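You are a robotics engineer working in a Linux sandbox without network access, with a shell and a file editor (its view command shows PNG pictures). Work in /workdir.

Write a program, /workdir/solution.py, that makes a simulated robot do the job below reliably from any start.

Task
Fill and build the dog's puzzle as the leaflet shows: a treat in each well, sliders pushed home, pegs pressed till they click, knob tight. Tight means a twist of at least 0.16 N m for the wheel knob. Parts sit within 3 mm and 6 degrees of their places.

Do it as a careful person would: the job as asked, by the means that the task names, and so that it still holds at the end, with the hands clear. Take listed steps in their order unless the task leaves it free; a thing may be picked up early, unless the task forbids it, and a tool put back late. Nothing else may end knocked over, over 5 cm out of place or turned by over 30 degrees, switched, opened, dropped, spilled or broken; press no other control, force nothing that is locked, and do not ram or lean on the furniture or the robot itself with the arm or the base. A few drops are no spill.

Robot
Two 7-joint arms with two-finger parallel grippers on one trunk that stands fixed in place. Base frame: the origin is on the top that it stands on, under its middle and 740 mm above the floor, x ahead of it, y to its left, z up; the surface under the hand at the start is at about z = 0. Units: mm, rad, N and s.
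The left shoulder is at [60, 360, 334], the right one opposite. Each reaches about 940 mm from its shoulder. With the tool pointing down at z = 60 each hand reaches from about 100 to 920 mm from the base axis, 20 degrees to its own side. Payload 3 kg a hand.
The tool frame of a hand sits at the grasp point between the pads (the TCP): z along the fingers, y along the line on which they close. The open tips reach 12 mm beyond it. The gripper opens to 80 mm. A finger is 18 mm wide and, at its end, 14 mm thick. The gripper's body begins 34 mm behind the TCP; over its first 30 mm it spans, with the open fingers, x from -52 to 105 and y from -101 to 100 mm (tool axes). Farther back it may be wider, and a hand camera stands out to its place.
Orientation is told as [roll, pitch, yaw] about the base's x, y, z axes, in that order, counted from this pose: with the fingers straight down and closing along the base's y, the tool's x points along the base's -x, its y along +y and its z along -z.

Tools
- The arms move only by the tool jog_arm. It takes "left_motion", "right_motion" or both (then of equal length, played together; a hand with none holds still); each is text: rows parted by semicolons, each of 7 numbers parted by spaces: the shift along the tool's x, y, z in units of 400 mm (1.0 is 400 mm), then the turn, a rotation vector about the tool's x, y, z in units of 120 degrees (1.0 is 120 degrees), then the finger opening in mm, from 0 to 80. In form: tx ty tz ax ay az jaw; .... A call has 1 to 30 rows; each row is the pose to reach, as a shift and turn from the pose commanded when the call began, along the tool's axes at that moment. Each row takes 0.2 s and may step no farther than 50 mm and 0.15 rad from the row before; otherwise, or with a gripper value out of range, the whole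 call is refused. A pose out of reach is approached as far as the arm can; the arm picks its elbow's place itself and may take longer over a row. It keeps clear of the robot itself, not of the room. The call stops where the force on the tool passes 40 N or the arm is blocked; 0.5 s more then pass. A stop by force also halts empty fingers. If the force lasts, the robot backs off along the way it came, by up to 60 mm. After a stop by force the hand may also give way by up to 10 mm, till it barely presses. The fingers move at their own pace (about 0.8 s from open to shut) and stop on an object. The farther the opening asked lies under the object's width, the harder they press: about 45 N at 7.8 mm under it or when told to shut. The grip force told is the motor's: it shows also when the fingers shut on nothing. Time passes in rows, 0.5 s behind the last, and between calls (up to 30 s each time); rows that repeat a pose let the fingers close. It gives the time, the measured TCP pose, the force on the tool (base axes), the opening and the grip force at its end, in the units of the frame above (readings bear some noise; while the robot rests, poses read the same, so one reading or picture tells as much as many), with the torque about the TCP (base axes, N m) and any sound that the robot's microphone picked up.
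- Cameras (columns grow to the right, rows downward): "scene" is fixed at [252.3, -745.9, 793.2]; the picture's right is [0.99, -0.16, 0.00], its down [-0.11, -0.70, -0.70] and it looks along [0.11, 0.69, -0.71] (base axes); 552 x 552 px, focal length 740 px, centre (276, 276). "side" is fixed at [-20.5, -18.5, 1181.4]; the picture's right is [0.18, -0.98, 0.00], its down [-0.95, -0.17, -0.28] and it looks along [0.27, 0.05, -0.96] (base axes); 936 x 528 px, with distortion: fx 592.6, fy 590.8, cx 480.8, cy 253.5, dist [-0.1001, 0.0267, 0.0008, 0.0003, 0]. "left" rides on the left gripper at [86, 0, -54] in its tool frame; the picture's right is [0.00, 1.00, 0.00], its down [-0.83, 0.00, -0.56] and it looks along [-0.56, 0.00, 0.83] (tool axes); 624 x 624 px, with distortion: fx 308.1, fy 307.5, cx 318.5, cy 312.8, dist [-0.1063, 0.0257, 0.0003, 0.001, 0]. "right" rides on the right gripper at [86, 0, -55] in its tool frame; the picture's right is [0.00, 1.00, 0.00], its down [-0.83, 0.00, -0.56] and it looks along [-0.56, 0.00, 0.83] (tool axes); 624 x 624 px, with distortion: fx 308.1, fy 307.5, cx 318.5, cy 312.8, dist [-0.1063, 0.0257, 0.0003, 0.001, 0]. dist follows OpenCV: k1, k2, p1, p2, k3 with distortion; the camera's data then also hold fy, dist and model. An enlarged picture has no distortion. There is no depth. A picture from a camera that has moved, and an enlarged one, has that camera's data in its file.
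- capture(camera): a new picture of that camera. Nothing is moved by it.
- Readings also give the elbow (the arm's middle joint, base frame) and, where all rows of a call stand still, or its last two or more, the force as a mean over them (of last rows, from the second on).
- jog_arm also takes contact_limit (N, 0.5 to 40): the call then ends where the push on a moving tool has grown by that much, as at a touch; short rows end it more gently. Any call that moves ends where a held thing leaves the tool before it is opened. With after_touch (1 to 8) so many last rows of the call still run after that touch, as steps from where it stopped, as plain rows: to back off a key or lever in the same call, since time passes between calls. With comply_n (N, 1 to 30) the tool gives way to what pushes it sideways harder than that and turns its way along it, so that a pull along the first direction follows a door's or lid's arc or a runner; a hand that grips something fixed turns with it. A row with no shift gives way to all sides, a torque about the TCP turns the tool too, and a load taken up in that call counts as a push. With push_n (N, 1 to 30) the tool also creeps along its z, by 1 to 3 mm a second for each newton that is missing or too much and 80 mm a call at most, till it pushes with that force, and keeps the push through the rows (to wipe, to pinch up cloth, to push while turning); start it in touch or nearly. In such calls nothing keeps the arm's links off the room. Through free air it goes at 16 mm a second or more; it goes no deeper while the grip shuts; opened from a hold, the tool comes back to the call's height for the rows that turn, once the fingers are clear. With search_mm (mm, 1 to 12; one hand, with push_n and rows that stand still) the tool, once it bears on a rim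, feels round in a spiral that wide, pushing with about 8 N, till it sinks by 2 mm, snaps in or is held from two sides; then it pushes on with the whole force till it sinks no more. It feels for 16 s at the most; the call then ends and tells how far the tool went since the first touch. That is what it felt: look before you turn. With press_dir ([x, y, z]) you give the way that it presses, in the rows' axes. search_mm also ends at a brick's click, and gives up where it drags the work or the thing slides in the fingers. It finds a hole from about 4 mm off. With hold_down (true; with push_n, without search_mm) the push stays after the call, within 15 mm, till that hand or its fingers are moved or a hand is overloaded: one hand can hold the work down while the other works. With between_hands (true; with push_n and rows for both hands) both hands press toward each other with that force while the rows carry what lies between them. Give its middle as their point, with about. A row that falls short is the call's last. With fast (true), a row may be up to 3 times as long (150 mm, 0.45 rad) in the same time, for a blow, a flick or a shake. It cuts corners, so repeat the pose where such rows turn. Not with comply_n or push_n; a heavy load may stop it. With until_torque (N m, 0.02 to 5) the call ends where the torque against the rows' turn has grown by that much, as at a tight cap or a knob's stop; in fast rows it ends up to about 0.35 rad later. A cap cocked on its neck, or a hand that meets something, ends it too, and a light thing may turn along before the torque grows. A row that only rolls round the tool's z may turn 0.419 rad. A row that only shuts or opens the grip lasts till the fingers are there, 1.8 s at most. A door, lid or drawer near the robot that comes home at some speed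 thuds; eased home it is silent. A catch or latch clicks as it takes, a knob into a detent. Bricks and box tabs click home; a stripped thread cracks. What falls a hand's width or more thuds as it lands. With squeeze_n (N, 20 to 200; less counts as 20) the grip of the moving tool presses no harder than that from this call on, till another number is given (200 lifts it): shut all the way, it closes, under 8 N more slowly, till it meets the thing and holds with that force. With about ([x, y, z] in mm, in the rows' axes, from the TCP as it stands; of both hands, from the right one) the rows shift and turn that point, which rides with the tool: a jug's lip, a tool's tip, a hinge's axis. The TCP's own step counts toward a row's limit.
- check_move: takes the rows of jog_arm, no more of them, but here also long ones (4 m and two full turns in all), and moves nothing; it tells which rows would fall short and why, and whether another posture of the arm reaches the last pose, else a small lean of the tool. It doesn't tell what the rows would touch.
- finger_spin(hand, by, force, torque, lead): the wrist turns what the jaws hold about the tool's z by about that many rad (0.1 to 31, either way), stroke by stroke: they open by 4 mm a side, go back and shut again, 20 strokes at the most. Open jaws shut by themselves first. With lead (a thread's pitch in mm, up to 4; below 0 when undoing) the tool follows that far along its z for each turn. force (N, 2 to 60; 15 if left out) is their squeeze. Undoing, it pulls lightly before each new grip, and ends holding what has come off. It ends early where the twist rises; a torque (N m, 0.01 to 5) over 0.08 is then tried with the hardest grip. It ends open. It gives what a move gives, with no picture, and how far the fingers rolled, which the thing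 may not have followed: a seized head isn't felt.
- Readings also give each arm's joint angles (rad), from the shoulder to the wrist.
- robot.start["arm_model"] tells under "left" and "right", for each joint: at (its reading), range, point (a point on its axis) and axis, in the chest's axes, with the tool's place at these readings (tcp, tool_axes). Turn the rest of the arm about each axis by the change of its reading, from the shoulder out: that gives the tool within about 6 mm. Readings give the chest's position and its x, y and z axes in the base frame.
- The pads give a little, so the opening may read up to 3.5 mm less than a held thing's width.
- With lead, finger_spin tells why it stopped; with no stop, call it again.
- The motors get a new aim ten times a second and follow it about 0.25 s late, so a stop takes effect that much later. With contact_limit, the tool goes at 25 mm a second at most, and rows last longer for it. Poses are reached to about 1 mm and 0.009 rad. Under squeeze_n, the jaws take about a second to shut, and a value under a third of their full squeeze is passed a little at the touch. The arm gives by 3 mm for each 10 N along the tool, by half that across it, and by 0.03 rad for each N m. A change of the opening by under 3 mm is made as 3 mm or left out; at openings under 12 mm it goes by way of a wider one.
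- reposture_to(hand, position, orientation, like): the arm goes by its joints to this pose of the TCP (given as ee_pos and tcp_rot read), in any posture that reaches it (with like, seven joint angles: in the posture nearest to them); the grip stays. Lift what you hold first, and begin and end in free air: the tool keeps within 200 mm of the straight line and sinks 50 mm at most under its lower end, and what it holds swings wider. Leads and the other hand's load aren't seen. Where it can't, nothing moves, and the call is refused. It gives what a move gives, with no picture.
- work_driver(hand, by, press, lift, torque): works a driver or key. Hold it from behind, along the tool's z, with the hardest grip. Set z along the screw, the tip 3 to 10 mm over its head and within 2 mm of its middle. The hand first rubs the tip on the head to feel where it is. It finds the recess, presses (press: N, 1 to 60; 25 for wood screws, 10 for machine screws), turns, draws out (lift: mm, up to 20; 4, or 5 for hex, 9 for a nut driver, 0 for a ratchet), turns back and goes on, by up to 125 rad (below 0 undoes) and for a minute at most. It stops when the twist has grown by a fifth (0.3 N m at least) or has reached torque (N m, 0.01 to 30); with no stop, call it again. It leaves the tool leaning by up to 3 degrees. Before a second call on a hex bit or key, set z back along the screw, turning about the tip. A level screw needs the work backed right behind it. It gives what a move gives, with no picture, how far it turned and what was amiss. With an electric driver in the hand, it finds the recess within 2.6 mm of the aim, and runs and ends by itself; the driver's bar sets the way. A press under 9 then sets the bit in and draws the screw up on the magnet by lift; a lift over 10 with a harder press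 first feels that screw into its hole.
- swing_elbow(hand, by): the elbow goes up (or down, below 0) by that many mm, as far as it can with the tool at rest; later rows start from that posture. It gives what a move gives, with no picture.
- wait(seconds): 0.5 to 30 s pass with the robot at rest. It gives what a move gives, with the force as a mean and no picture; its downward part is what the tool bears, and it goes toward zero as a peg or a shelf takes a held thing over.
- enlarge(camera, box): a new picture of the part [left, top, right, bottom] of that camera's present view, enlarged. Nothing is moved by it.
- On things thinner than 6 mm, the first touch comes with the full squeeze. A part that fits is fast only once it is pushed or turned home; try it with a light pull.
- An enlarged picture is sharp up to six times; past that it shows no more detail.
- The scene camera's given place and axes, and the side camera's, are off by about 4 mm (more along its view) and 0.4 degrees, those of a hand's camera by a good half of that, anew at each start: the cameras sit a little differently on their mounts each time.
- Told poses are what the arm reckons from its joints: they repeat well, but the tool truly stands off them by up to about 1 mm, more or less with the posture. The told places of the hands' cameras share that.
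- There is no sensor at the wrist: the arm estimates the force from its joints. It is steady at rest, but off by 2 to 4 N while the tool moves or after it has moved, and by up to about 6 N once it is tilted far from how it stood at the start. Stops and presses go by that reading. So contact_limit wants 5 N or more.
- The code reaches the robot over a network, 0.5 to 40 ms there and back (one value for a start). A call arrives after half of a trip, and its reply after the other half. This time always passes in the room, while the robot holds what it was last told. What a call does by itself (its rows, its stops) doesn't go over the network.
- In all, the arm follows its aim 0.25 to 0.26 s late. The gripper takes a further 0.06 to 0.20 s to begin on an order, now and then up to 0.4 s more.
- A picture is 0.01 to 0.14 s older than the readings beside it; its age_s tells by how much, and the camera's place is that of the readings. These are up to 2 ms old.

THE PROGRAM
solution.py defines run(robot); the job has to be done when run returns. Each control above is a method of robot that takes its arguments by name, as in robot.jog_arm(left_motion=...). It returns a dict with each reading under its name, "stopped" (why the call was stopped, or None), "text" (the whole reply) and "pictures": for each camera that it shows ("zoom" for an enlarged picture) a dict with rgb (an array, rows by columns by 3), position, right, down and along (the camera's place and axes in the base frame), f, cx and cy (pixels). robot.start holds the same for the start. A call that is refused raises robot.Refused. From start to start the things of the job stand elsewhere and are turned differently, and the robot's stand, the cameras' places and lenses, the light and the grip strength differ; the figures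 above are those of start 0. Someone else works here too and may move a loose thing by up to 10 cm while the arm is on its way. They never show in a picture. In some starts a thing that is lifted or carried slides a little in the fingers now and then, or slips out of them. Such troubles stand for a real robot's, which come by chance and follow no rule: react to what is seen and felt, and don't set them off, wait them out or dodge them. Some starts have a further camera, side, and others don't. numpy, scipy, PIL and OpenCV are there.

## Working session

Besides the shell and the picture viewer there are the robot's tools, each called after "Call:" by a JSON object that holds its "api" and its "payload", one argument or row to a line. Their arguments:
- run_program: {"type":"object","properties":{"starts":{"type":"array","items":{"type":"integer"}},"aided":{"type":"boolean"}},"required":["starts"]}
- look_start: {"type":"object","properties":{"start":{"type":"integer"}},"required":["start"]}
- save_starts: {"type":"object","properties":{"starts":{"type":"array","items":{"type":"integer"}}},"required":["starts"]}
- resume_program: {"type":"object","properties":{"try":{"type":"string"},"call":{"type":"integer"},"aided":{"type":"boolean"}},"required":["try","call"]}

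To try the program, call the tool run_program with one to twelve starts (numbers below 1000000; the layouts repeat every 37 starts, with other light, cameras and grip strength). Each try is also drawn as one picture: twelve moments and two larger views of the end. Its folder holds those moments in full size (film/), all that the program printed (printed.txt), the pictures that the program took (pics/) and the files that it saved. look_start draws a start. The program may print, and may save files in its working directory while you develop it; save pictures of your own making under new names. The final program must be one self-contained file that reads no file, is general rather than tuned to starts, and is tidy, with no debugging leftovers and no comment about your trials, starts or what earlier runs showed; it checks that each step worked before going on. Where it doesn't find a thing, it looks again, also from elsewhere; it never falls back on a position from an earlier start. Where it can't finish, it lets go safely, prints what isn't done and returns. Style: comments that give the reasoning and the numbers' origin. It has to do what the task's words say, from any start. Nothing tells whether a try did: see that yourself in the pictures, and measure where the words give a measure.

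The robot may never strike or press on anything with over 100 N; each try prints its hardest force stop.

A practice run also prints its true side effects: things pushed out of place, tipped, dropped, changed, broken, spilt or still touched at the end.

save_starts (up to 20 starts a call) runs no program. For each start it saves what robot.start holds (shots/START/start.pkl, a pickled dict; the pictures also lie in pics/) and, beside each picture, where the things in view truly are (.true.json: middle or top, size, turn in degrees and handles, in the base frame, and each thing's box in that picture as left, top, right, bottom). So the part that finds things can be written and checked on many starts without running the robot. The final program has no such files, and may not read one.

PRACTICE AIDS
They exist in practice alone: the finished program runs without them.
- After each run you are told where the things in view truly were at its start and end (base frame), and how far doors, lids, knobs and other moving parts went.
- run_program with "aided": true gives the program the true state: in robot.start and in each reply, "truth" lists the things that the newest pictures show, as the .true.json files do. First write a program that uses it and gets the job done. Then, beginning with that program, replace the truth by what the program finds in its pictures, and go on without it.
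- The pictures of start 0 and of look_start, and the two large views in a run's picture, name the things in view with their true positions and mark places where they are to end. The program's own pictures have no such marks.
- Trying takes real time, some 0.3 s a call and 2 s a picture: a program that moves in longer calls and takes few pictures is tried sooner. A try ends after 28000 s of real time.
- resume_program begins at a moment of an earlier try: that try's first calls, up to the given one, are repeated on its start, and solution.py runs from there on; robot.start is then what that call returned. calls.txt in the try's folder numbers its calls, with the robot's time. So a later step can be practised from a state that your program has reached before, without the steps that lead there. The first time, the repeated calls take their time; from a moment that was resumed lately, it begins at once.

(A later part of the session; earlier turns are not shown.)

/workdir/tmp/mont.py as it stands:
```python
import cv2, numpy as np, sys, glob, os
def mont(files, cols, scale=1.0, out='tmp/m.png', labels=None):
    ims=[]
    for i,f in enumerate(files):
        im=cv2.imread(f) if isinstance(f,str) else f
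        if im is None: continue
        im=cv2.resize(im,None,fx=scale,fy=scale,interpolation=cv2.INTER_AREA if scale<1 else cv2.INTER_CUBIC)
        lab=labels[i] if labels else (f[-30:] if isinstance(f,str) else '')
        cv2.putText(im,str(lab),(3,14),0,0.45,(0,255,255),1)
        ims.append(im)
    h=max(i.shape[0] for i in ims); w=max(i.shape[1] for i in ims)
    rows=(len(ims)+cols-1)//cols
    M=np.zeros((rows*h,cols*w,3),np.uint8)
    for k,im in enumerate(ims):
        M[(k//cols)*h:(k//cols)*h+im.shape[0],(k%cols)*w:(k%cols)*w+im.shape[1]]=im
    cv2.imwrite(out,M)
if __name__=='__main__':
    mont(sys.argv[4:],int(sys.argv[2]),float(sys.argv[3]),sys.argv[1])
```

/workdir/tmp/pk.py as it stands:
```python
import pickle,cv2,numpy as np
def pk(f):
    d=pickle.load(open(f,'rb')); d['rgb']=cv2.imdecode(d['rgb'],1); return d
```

```bash
cd /workdir; for s in 0 37 74 111; do d=$(ls -d runs/*_start$s | tail -1); echo "--- $d"; cut -c1-260 $d/log.txt; done
```

```text
--- runs/016_start0
over right t 2.6 pos [345.5, -255.4, 139.6] err [-0.2 -0.4 -0.3] rot [0.0, -0.002, 2.367] F [0.9, -1.0, 0.6] gap 35.4 0.0 q -0.03
grip right t 6.4 pos [345.5, -255.1, 13.7] err [-0.1 -0.1  0.2] rot [0.002, 0.0, 2.363] F [-0.7, -0.5, -0.2] gap 16.6 26.6 q 0.014
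relay right t 10.5 pos [449.3, -470.9, 100.2] err [-0.5 -0.6  0.1] rot [-0.003, -0.002, -0.007] F [-0.1, -1.3, -0.3] gap 16.6 26.3 q -0.194
at right t 20.2 pos [449.3, -470.1, 15.4] err [-0.5 -0.1 -0.1] rot [-0.003, 0.873, -0.004] F [-0.7, -0.9, -0.1] gap 29.6 0.0 q -0.183
grip right t 21.6 pos [449.3, -470.1, 15.3] err [-0.3 -0.  -0.1] rot [-0.003, 0.873, -0.004] F [-0.7, -1.0, -0.1] gap 17.0 25.9 q -0.183
tip [ 8.85861279  0.07590764 20.3693205 ] axis [ 0.64252552 -0.00170121  0.7662624 ]
above right t 25.9 pos [380.0, -104.1, 113.4] err [-0.1  0.1  0.8] rot [-0.003, -0.702, 1.571] F [-1.6, 0.9, 0.2] gap 16.8 24.6 q -0.272
hover right t 26.9 pos [380.2, -104.3, 59.1] err [0.1 0.  0.6] rot [0.0, -0.7, 1.569] F [-1.5, 0.7, -0.5] gap 16.8 24.6 q -0.255
touch right t 29.4 pos [380.0, -104.2, 54.2] err [0. 0. 0.] rot [0.0, -0.698, 1.569] F [-1.6, 0.4, -0.1] gap 16.8 24.5 q -0.253
   >> stopped in row 8 (right hand): the force on the tool changed by as much as was asked; the commanded pose now lies on the row's line, as far along as the tool got
tip at [-0.06458303  0.10437689  1.90115822]
search right t 34.4 pos [379.0, -108.4, 47.4] err [0. 0. 0.] rot [0.0, -0.701, 1.571] F [-0.5, -1.2, 1.2] gap 16.9 24.9 q -0.253
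   >> the right tool went since the first touch: [-1.0, -4.1, -7.0] | stopped in row 2 (right hand): it sank and bears again, or is held from two sides; the commanded pose is now the measured one
tip at [-1.07720465 -4.03189682 -4.87983321]
top right t 42.3 pos [379.3, -97.2, 68.6] err [0. 0. 0.] rot [0.0, 0.0, 1.569] F [-0.6, 0.1, 1.8] gap 0.0 17.4 q -0.199
   >> stopped in row 11 (right hand): the force on the tool changed by as much as was asked; the commanded pose now lies on the row's line, as far along as the tool got
press right t 43.0 pos [379.5, -97.2, 68.5] err [0.2 0.  1.4] rot [0.0, 0.0, 1.569] F [-0.6, -0.7, 4.4] gap 0.0 18.0 q -0.199
press right t 43.8 pos [380.1, -97.1, 68.4] err [0.8 0.1 2.8] rot [0.0, 0.0, 1.569] F [-1.2, -1.9, 9.8] gap 0.0 17.9 q -0.199
press right t 44.5 pos [380.3, -97.5, 68.0] err [ 1.  -0.3  3.9] rot [0.0, 0.0, 1.567] F [-1.3, -2.5, 12.7] gap 0.0 16.7 q -0.197
press right t 45.3 pos [380.3, -97.9, 67.2] err [ 1.  -0.7  4.6] rot [0.0, 0.0, 1.567] F [-1.7, -2.9, 13.7] gap 0.0 18.0 q -0.195
press right t 46.0 pos [380.6, -97.6, 65.2] err [ 1.3 -0.4  4.1] rot [0.002, 0.002, 1.569] F [-1.7, -2.6, 10.0] gap 0.0 17.8 q -0.192
press right t 46.8 pos [380.3, -97.7, 63.6] err [ 1.  -0.5  4. ] rot [0.0, 0.0, 1.567] F [-0.6, -2.3, 10.2] gap 0.0 17.6 q -0.188
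   >> heard: snap
press right t 47.5 pos [380.3, -98.0, 63.3] err [ 1.  -0.8  5.2] rot [0.0, 0.002, 1.567] F [-1.0, -3.7, 12.7] gap 0.0 17.7 q -0.188
press right t 48.2 pos [380.3, -98.5, 63.1] err [ 1.  -1.3  6.5] rot [0.0, 0.002, 1.567] F [-2.2, -4.9, 17.8] gap 0.0 17.5 q -0.188
press right t 49.0 pos [380.3, -98.6, 63.0] err [ 1.  -1.4  7.9] rot [0.0, 0.0, 1.569] F [-6.0, -4.9, 21.9] gap 0.0 17.6 q -0.187
press right t 49.7 pos [380.3, -98.5, 63.0] err [ 1.  -1.3  9.4] rot [0.0, 0.002, 1.567] F [-4.3, -8.5, 25.1] gap 0.0 17.5 q -0.188
press right t 50.5 pos [380.3, -98.5, 63.0] err [ 1.  -1.3 10.9] rot [0.002, 0.002, 1.567] F [-8.6, -9.3, 31.4] gap 0.0 18.3 q -0.187
   truth puzzle board [388.0, 20.0, 37.0] -90.0 0
--- runs/016_start37
over right t 2.6 pos [345.0, -254.6, 139.8] err [-0.5  0.1 -0.1] rot [0.002, 0.002, 2.363] F [-0.3, -0.9, 0.5] gap 35.3 0.0 q -0.037
grip right t 6.4 pos [345.6, -255.0, 13.1] err [-0.  -0.1 -0.1] rot [-0.004, -0.002, 2.36] F [0.1, -0.2, -0.5] gap 16.8 27.0 q 0.009
relay right t 9.5 pos [451.2, -470.4, 101.0] err [0. 0. 0.] rot [0.004, 0.002, 2.601] F [-0.4, 0.3, 0.3] gap 16.8 27.5 q -0.449
at right t 20.5 pos [451.1, -469.9, 16.5] err [0. 0. 0.] rot [0.005, -0.485, -0.544] F [-0.1, -0.2, 1.8] gap 29.7 0.2 q -0.801
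grip right t 21.8 pos [451.0, -470.0, 16.1] err [-0.1 -0.1 -0.3] rot [-0.004, -0.487, -0.541] F [-0.2, -0.5, 2.1] gap 16.8 26.5 q -0.803
tip [-15.3621209   -0.46335217  16.17088251] axis [-0.88374061  0.00127925  0.46797532]
--- runs/016_start74
over right t 1.4 pos [377.7, -193.9, 140.3] err [-0.2  0.1  0.2] rot [0.003, 0.0, -0.213] F [-0.6, -0.6, 0.5] gap 35.2 0.1 q 0.054
grip right t 4.7 pos [377.9, -193.6, 21.7] err [-0.1  0.2 -0.1] rot [0.0, -0.005, -0.211] F [-0.6, 0.9, 1.0] gap 14.0 30.3 q -0.005
hover right t 7.9 pos [342.9, -96.4, 62.7] err [-0.1 -0.1 -0.2] rot [-0.002, 0.0, 0.0] F [-0.2, 0.0, 1.3] gap 14.0 30.0 q 0.143
search right t 12.8 pos [343.3, -98.6, 52.7] err [0. 0. 0.] rot [0.0, -0.005, -0.004] F [0.4, 2.2, 2.3] gap 14.0 30.0 q 0.11
   >> the right tool went since the first touch: [0.0, -2.4, -7.0] | stopped in row 2 (right hand): it sank and bears again, or is held from two sides; the commanded pose is now the measured one
   truth puzzle slider [344.0, -99.0, 45.0] 90.0 0
slide -10 right t 14.5 pos [378.3, -98.5, 52.7] err [0. 0. 0.] rot [0.0, -0.005, -0.004] F [-0.9, -0.5, 1.0] gap 14.0 29.8 q 0.112
   truth puzzle slider [378.0, -99.0, 45.0] 90.0 0
   truth puzzle board [388.0, 20.0, 37.0] -90.0 0
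slide 20 right t 15.7 pos [386.0, -98.5, 53.2] err [0. 0. 0.] rot [0.002, -0.002, 0.004] F [-0.5, 0.1, 1.8] gap 14.0 30.0 q 0.122
   >> stops so far: 1, the hardest at 40 N | stopped in row 4 (right hand): the force on the tool passed its limit at 40 N (the readings are from after the stop); the commanded pose is now the measured one
   truth puzzle slider [386.0, -98.0, 45.0] 90.0 0
   truth puzzle board [389.0, 20.0, 37.0] -90.0 0
slide 50 right t 16.7 pos [391.4, -98.4, 53.3] err [0. 0. 0.] rot [0.002, 0.0, 0.004] F [-1.1, 0.1, 1.4] gap 14.0 29.9 q 0.122
   >> stops so far: 2, the hardest at 40 N | stopped in row 3 (right hand): the force on the tool passed its limit at 40 N (the readings are from after the stop); the commanded pose is now the measured one
   truth puzzle slider [392.0, -98.0, 45.0] 90.0 0
   truth puzzle board [389.0, 20.0, 37.0] -90.0 0
slide 56 right t 18.3 pos [414.4, -98.3, 53.4] err [0. 0. 0.] rot [0.002, 0.0, 0.004] F [-1.1, 0.0, 1.8] gap 14.0 30.4 q 0.12
   >> stops so far: 3, the hardest at 40 N | stopped in row 6 (right hand): the force on the tool passed its limit at 40 N (the readings are from after the stop); the commanded pose is now the measured one
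   truth puzzle slider [414.0, -98.0, 45.0] 90.0 0
   truth puzzle board [391.0, 19.0, 37.0] -89.0 0
slide 59 right t 19.4 pos [422.1, -98.6, 53.7] err [0. 0. 0.] rot [0.002, -0.002, 0.005] F [-1.2, 0.9, 0.7] gap 14.0 30.0 q 0.12
   >> stops so far: 4, the hardest at 40 N | stopped in row 3 (right hand): the force on the tool passed its limit at 40 N (the readings are from after the stop); the commanded pose is now the measured one
   truth puzzle slider [422.0, -98.0, 45.0] 90.0 0
   truth puzzle board [392.0, 19.0, 37.0] -89.0 0
slide 62 right t 20.5 pos [425.7, -98.2, 53.3] err [0. 0. 0.] rot [0.0, 0.001, 0.003] F [-0.2, 1.4, 1.3] gap 14.0 29.8 q 0.119
   >> stops so far: 5, the hardest at 40 N | stopped in row 3 (right hand): the force on the tool passed its limit at 40 N (the readings are from after the stop); the commanded pose is now the measured one
   truth puzzle slider [426.0, -98.0, 45.0] 90.0 0
   truth puzzle board [392.0, 19.0, 37.0] -89.0 0
slide 65 right t 21.8 pos [437.7, -98.5, 53.3] err [0. 0. 0.] rot [0.002, 0.0, 0.003] F [-0.4, 1.2, 1.0] gap 14.0 29.8 q 0.119
   >> stops so far: 6, the hardest at 40 N | stopped in row 4 (right hand): the force on the tool passed its limit at 40 N (the readings are from after the stop); the commanded pose is now the measured one
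   truth puzzle slider [438.0, -99.0, 45.0] 90.0 0
   truth puzzle board [392.0, 19.0, 37.0] -89.0 0
   truth puzzle slider [438.0, -98.0, 45.0] 90.0 0
   truth puzzle board [392.0, 19.0, 37.0] -89.0 0
over right t 25.9 pos [536.9, -68.9, 139.2] err [-0.1  0.1 -0.6] rot [0.003, -0.002, 1.769] F [0.2, -0.3, 0.5] gap 35.0 0.1 q 0.347
grip right t 29.3 pos [537.5, -69.0, 23.7] err [0. 0. 0.] rot [0.002, -0.004, 1.763] F [0.3, 0.8, 2.6] gap 13.4 29.8 q 0.241
   >> stops so far: 7, the hardest at 40 N
hover right t 33.4 pos [343.8, 137.2, 63.5] err [0.6 0.5 0.4] rot [0.004, 0.0, 0.0] F [-0.1, 0.1, 1.7] gap 13.4 30.1 q 0.166
search right t 38.3 pos [345.0, 135.6, 54.6] err [0. 0. 0.] rot [-0.002, -0.002, 0.0] F [0.3, 0.2, 1.9] gap 13.4 30.2 q 0.154
   >> the right tool went since the first touch: [0.7, -2.0, -6.9] | stops so far: 7, the hardest at 40 N | stopped in row 2 (right hand): it sank and bears again, or is held from two sides; the commanded pose is now the measured one
   truth puzzle slider [345.0, 136.0, 45.0] 90.0 0
behind right t 42.5 pos [312.6, 138.5, 57.6] err [-0.3  0.3 -0. ] rot [-0.002, -0.002, 0.0] F [-0.8, 0.8, 0.6] gap 0.0 21.5 q 0.162
push -10 right t 44.2 pos [355.8, 138.0, 57.2] err [-0.2  0.  -0.4] rot [-0.002, -0.002, 0.0] F [-0.5, 1.2, 1.0] gap 0.0 21.1 q 0.155
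   >> stops so far: 7, the hardest at 40 N
   truth puzzle slider [378.0, 136.0, 45.0] 90.0 0
   truth puzzle board [392.0, 19.0, 37.0] -89.0 0
push 20 right t 45.5 pos [386.0, 137.8, 57.8] err [ 0.  -0.2  0.2] rot [-0.002, -0.002, 0.0] F [-0.6, 0.9, 0.7] gap 0.0 21.1 q 0.15
   >> stops so far: 7, the hardest at 40 N
   truth puzzle slider [408.0, 137.0, 45.0] 90.0 0
   truth puzzle board [392.0, 19.0, 37.0] -89.0 0
push 50 right t 46.9 pos [416.2, 137.8, 57.6] err [ 0.2 -0.2  0. ] rot [-0.002, -0.002, 0.0] F [1.0, 0.3, 0.4] gap 0.0 21.3 q 0.145
   >> stops so far: 7, the hardest at 40 N
   truth puzzle slider [438.0, 137.0, 45.0] 90.0 0
   truth puzzle board [392.0, 19.0, 37.0] -89.0 0
push 56 right t 47.6 pos [422.3, 137.9, 57.7] err [ 0.3 -0.1  0.1] rot [-0.002, -0.002, 0.0] F [-0.2, 1.5, 1.5] gap 0.0 21.2 q 0.145
   >> stops so far: 7, the hardest at 40 N
   truth puzzle slider [444.0, 138.0, 45.0] 90.0 0
   truth puzzle board [392.0, 19.0, 37.0] -89.0 0
push 59 right t 48.3 pos [425.3, 137.9, 57.8] err [ 0.3 -0.1  0.2] rot [-0.002, -0.002, 0.0] F [-0.6, 1.1, 1.7] gap 0.0 21.2 q 0.143
   >> stops so far: 7, the hardest at 40 N
   truth puzzle slider [447.0, 138.0, 45.0] 90.0 0
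   truth puzzle board [392.0, 19.0, 37.0] -89.0 0
push 62 right t 49.1 pos [428.1, 138.2, 57.7] err [0.1 0.2 0.1] rot [-0.002, -0.002, 0.0] F [-0.5, 0.3, 1.8] gap 0.0 21.0 q 0.143
   >> stops so far: 7, the hardest at 40 N
   truth puzzle slider [450.0, 138.0, 45.0] 90.0 0
   truth puzzle board [392.0, 19.0, 37.0] -89.0 0
push 65 right t 49.8 pos [430.7, 137.8, 57.8] err [-0.3 -0.2  0.2] rot [-0.002, -0.002, 0.0] F [-1.2, 0.2, 1.6] gap 0.0 21.1 q 0.143
   >> stops so far: 7, the hardest at 40 N
   truth puzzle slider [452.0, 138.0, 45.0] 91.0 0
   truth puzzle board [392.0, 19.0, 37.0] -89.0 0
   truth puzzle slider [452.0, 138.0, 45.0] 91.0 0
   truth puzzle board [392.0, 19.0, 37.0] -89.0 0
--- runs/016_start111
near right t 3.9 pos [310.3, -259.7, 130.2] err [ 0.2 -0.5  0.1] rot [0.0, -0.002, 0.0] F [0.3, -1.2, 0.1] gap 80.1 0.1 q 1.285
[-0.513, -0.81, 1.285, 3.033, 1.19, 0.843, -0.374] [-86.9, -187.0, 568.8]
out right t 5.2 pos [480.2, -400.1, 139.6] err [ 0.1 -0.1 -0.3] rot [0.005, 0.003, 0.002] F [0.9, 0.9, -0.5] gap 80.1 0.2 q 1.651
[-1.637, -0.539, 1.651, 2.588, 0.892, 0.728, -0.724] [153.0, -197.9, 602.0]
elbow right t 6.5 pos [479.6, -400.4, 139.9] err [0. 0. 0.] rot [0.0, 0.0, 0.0] F [1.5, 0.1, -0.7] gap 80.1 0.1 q 1.637
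[-1.676, -0.171, 1.637, 2.648, 0.353, 0.508, -0.347] [147.8, -310.1, 645.1]
elbow right t 7.3 pos [479.6, -400.4, 139.9] err [0. 0. 0.] rot [0.0, 0.0, 0.0] F [1.6, 0.1, -0.7] gap 80.1 0.1 q 1.637
   >> right hand out of reach, approached as far as the arm can: row 1
[-1.676, -0.171, 1.637, 2.648, 0.354, 0.51, -0.349] [147.8, -310.1, 645.1]
repost right t 11.8 pos [400.0, -100.0, 140.0] err [0. 0. 0.] rot [0.0, 0.002, 2.501] F [2.0, -2.4, -1.6] gap 80.1 0.0 q 0.497
[[ 6.53035713e-01  1.82744443e-02  0.00000000e+00  2.63924255e+00
  -2.38530302e-06  4.83962238e-01 -1.84696212e+00]] [0.152, 0.021, 0.497, 2.639, -0.026, 0.483, -1.829] [132.0, -308.8, 648.0]
repost right t 16.0 pos [349.9, -599.9, 139.9] err [0. 0. 0.] rot [0.0, 0.0, -1.503] F [1.3, 0.1, 0.6] gap 80.1 0.2 q -0.108
[[-6.91429113e-01 -1.09365333e-01  0.00000000e+00  2.80207728e+00
   2.52386003e-05  4.48767303e-01  8.08543846e-01]] [-0.59, -0.11, -0.108, 2.803, -0.028, 0.449, 0.829] [94.1, -394.0, 657.2]
travel right t 19.3 pos [398.6, -99.6, 139.7] err [0. 0. 0.] rot [-0.002, 0.001, 2.508] F [0.0, -1.9, 1.2] gap 80.1 0.0 q 0.421
[0.232, 0.017, 0.421, 2.644, -0.017, 0.478, -1.838] [130.7, -308.9, 648.9]
travel right t 22.4 pos [346.8, -600.5, 141.4] err [0. 0. 0.] rot [0.003, -0.003, -1.512] F [-0.3, -0.9, -1.0] gap 80.1 0.1 q -0.157
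[-0.552, -0.122, -0.157, 2.812, -0.044, 0.447, 0.845] [90.0, -393.1, 658.1]
travel1 right t 25.5 pos [397.4, -99.8, 140.4] err [0. 0. 0.] rot [-0.004, -0.001, 2.506] F [-0.9, -0.7, -1.3] gap 80.1 0.1 q 0.368
[0.286, 0.014, 0.368, 2.646, -0.003, 0.48, -1.848] [129.1, -308.9, 648.9]
travel1 right t 28.5 pos [350.3, -598.6, 141.3] err [0. 0. 0.] rot [-0.007, -0.005, -1.497] F [0.4, -1.3, -0.5] gap 80.1 0.2 q -0.206
[-0.494, -0.117, -0.206, 2.803, -0.072, 0.456, 0.864] [90.0, -394.9, 657.1]
park right t 29.8 pos [334.6, -750.5, 349.5] err [-0.3 -0.4 -0.4] rot [0.002, 0.007, -0.904] F [-0.7, 0.7, -2.5] gap 80.1 0.0 q -0.349
(138, 262) [0.07259914] None
hover left t 32.8 pos [139.2, 260.7, 100.2] err [0. 0. 0.] rot [-0.005, 0.791, -0.904] F [1.5, 0.4, -1.8] gap 33.6 0.1 q 0.028
left hand would fall short: row 2, 3 (row 2: the arm would meet the robot's body; short by 8.0 mm and 0.0 rad; no clear posture reaches the last pose from here; it does with the tool turned by [0.07, 0.209, 0.122] rad about the base axes)
down left t 34.1 pos [137.7, 262.8, 52.4] err [0. 0. 0.] rot [0.0, 0.786, -0.901] F [-0.1, -0.1, -2.3] gap 33.6 0.1 q -0.183
   >> left hand out of reach, approached as far as the arm can: row 3 (row 3: the arm would meet the robot's body; short by 3.0 mm and 0.0 rad)
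grip left t 36.3 pos [137.7, 262.7, 52.9] err [0. 0. 0.] rot [0.002, 0.784, -0.899] F [-0.3, -0.6, -2.4] gap 0.0 26.9 q -0.183
   truth round dog treat [138.0, 262.0, 8.0] -97.0 0
[1.799, -0.504, -1.122, 3.032, -0.449, 1.244, 0.379] [159.9, 460.9, 628.1]
(184, 343) [0.07234954] None
hover left t 44.1 pos [182.4, 342.9, 99.6] err [0. 0. 0.] rot [0.002, 0.784, -0.136] F [1.4, 0.3, -0.8] gap 33.9 0.1 q -1.415
left hand would fall short: row 2, 3 (row 2: the arm would meet the robot's body; short by 19.0 mm and 0.0 rad; no clear posture reaches the last pose from here; it does with the tool turned by [-0.105, 0.209, 0.14] rad about the base axes)
down left t 45.3 pos [184.9, 343.3, 58.4] err [0. 0. 0.] rot [0.0, 0.789, -0.138] F [1.6, -1.4, -0.3] gap 33.9 0.0 q -1.89
   >> left hand out of reach, approached as far as the arm can: row 3 (row 3: the arm would meet the robot's body; short by 8.0 mm and 0.0 rad)
grip left t 47.7 pos [184.8, 343.4, 58.2] err [0. 0. 0.] rot [0.0, 0.787, -0.138] F [1.5, -1.3, -0.3] gap 0.0 24.8 q -1.89
   truth round dog treat [184.0, 343.0, 8.0] -36.0 0
[1.107, -0.627, -1.229, 3.014, -0.543, 1.333, 0.469] [57.1, 539.9, 605.9]
(214, 102) [0.28025214] None
hover left t 54.2 pos [214.3, 101.2, 99.6] err [ 0.2 -0.6 -0.3] rot [0.002, 0.349, -1.03] F [0.7, 0.2, 1.1] gap 33.9 0.1 q -1.606
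None
down left t 55.8 pos [214.5, 102.4, 15.4] err [ 0.3  0.3 -0.4] rot [0.0, 0.351, -1.029] F [1.1, -1.2, 0.3] gap 33.9 0.1 q -2.107
grip left t 57.6 pos [214.5, 102.5, 15.4] err [ 0.2  0.3 -0.3] rot [0.0, 0.349, -1.03] F [1.2, -1.1, 0.1] gap 19.9 19.0 q -2.107
   truth round dog treat [214.0, 102.0, 58.0] 12.0 0
[2.512, -0.749, -1.7, 2.726, -0.955, 1.033, 0.691] [288.1, 424.9, 558.0]
(234, 54) [0.22736864] None
hover left t 62.5 pos [233.5, 53.4, 100.0] err [-0.4 -0.4  0. ] rot [0.002, 0.009, -1.059] F [-0.1, 0.3, 0.5] gap 33.9 0.0 q -1.669
None
down left t 64.1 pos [234.4, 53.7, 15.8] err [ 0.3 -0.2 -0.1] rot [0.002, 0.007, -1.059] F [-0.2, 0.2, 0.4] gap 33.9 0.0 q -2.051
grip left t 65.7 pos [234.3, 53.8, 15.9] err [ 0.1 -0.1 -0. ] rot [0.002, 0.007, -1.059] F [-0.2, 0.2, 0.5] gap 19.9 20.1 q -2.051
   truth round dog treat [233.0, 54.0, 58.0] 79.0 0
[2.489, -0.846, -1.728, 2.742, -1.37, 0.857, 0.895] [303.9, 444.1, 533.9]
```

```bash
cd /workdir; cat > tmp/pm.py <<'E'
import sys,glob,os; sys.path.insert(0,'tmp')
from pk import pk
from mont import mont
out,cols,scale=sys.argv[1],int(sys.argv[2]),float(sys.argv[3]); fs=sys.argv[4:]
mont([pk(f)['rgb'][:,:,::-1].copy() for f in fs],cols,scale,out,[f[5:-4] for f in fs])
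E
python3 tmp/pm.py tmp/m1.png 4 0.62 runs/016_start0/p{0,2,3,4,5,5s,6,7,8,a}z.pkl runs/016_start37/p{3,4}z.pkl
```

```text
(no output)
```

View /workdir/tmp/m1.png

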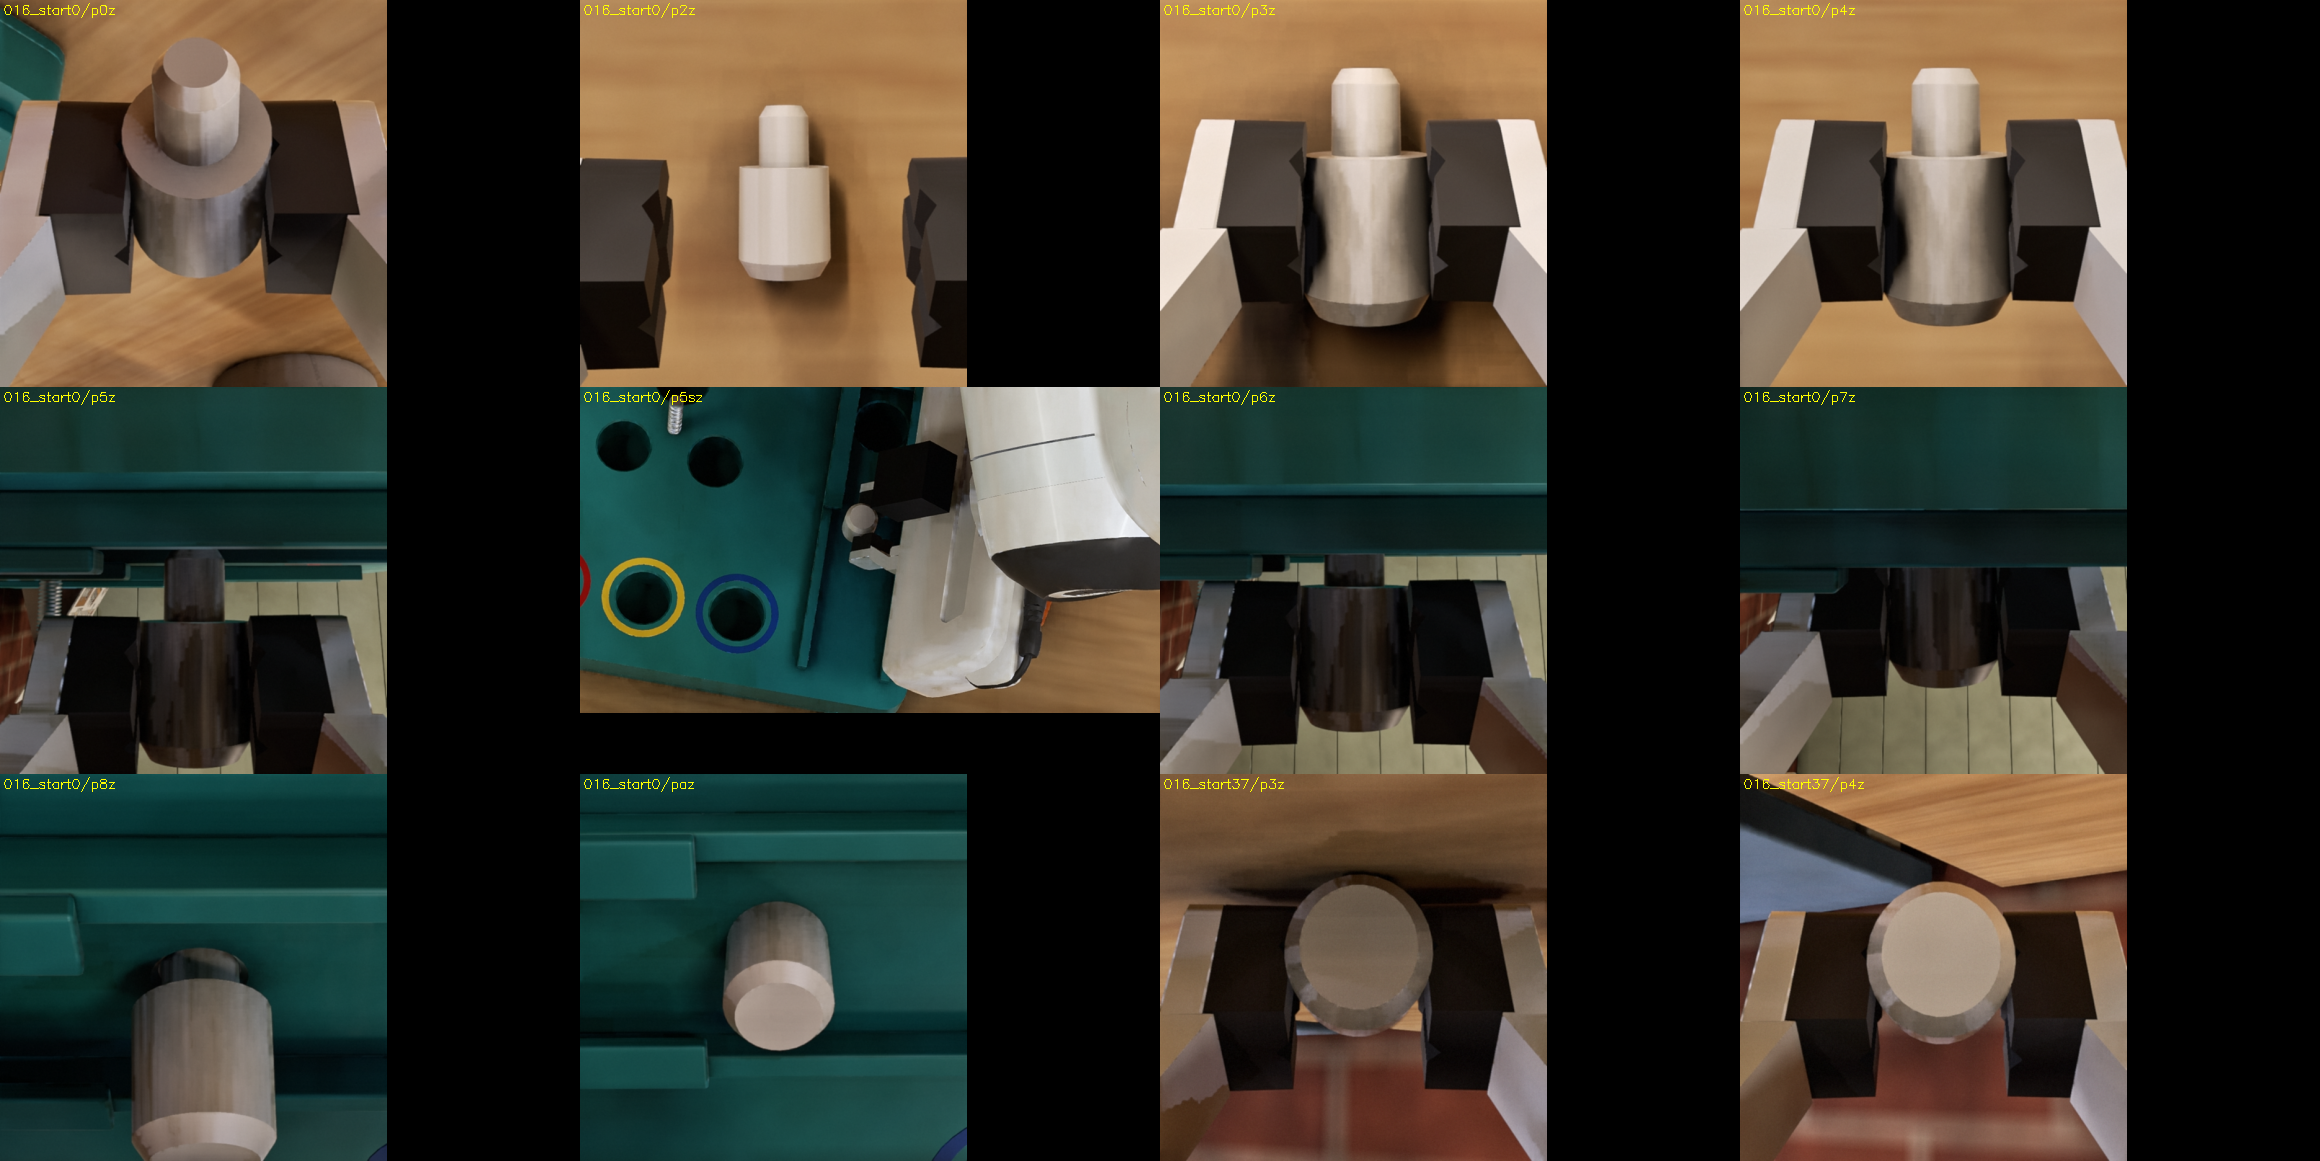

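```bash
cd /workdir; cat tmp/pics.py; for r in 004 005 006 007 009; do echo $r $(ls runs/${r}_start0/pics/*zoom.png | xargs -n1 basename | tr '\n' ' '); done; python3 tmp/mont.py tmp/m1.png 5 0.55 runs/004_start0/pics/*zoom.png
```

```text
import json, numpy as np, cv2, sys
sys.path.insert(0,'/workdir/dev')
def load(f):
    f=f.replace('.png','').replace('.json','')
    c=json.load(open(f+'.json'))
    for k in('position','right','down','along','dist'):
        if k in c: c[k]=np.array(c[k],float)
    c['rgb']=cv2.imread(f+'.png')[:,:,::-1].copy()
    return c
from xlib import proj
def ortho(c,x0,x1,y0,y1,z,res):
    xs=np.arange(x0,x1,res); ys=np.arange(y0,y1,res)
    X,Y=np.meshgrid(xs,ys,indexing='ij')
    uv=proj(c,np.stack([X.ravel(),Y.ravel(),np.full(X.size,z)],1)).astype(np.float32).reshape(*X.shape,2)
    return cv2.remap(c['rgb'],uv[...,0],uv[...,1],cv2.INTER_LINEAR)
def ray(c,uv):
    uv=np.atleast_2d(uv).astype(float)
    K=np.array([[c['f'],0,c['cx']],[0,c.get('fy',c['f']),c['cy']],[0,0,1]])
    n=cv2.undistortPoints(uv[:,None,:],K,c.get('dist'))[:,0]
    return n[:,:1]*c['right']+n[:,1:]*c['down']+c['along']
def onz(c,uv,z):
    d=ray(c,uv); return c['position']+d*((z-c['position'][2])/d[:,2:])
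def tri(obs):
    A=np.zeros((3,3));b=np.zeros(3)
    for c,uv in obs:
        d=ray(c,uv)[0]; d/=np.linalg.norm(d); M=np.eye(3)-np.outer(d,d); A+=M; b+=M@c['position']
    return np.linalg.solve(A,b)
004 003_zoom.png 006_zoom.png 007_zoom.png 008_zoom.png 009_zoom.png 010_zoom.png 011_zoom.png 015_zoom.png 016_zoom.png 017_zoom.png 018_zoom.png 021_zoom.png 022_zoom.png 025_zoom.png 026_zoom.png 027_zoom.png 031_zoom.png 032_zoom.png 033_zoom.png 034_zoom.png 037_zoom.png 038_zoom.png 039_zoom.png 040_zoom.png 043_zoom.png 044_zoom.png 045_zoom.png 046_zoom.png
005 076_zoom.png 077_zoom.png 081_zoom.png 082_zoom.png
006 027_zoom.png 045_zoom.png 095_zoom.png 099_zoom.png
007 114_zoom.png 118_zoom.png 138_zoom.png 142_zoom.png 146_zoom.png
009 172_zoom.png 176_zoom.png 201_zoom.png 205_zoom.png
```

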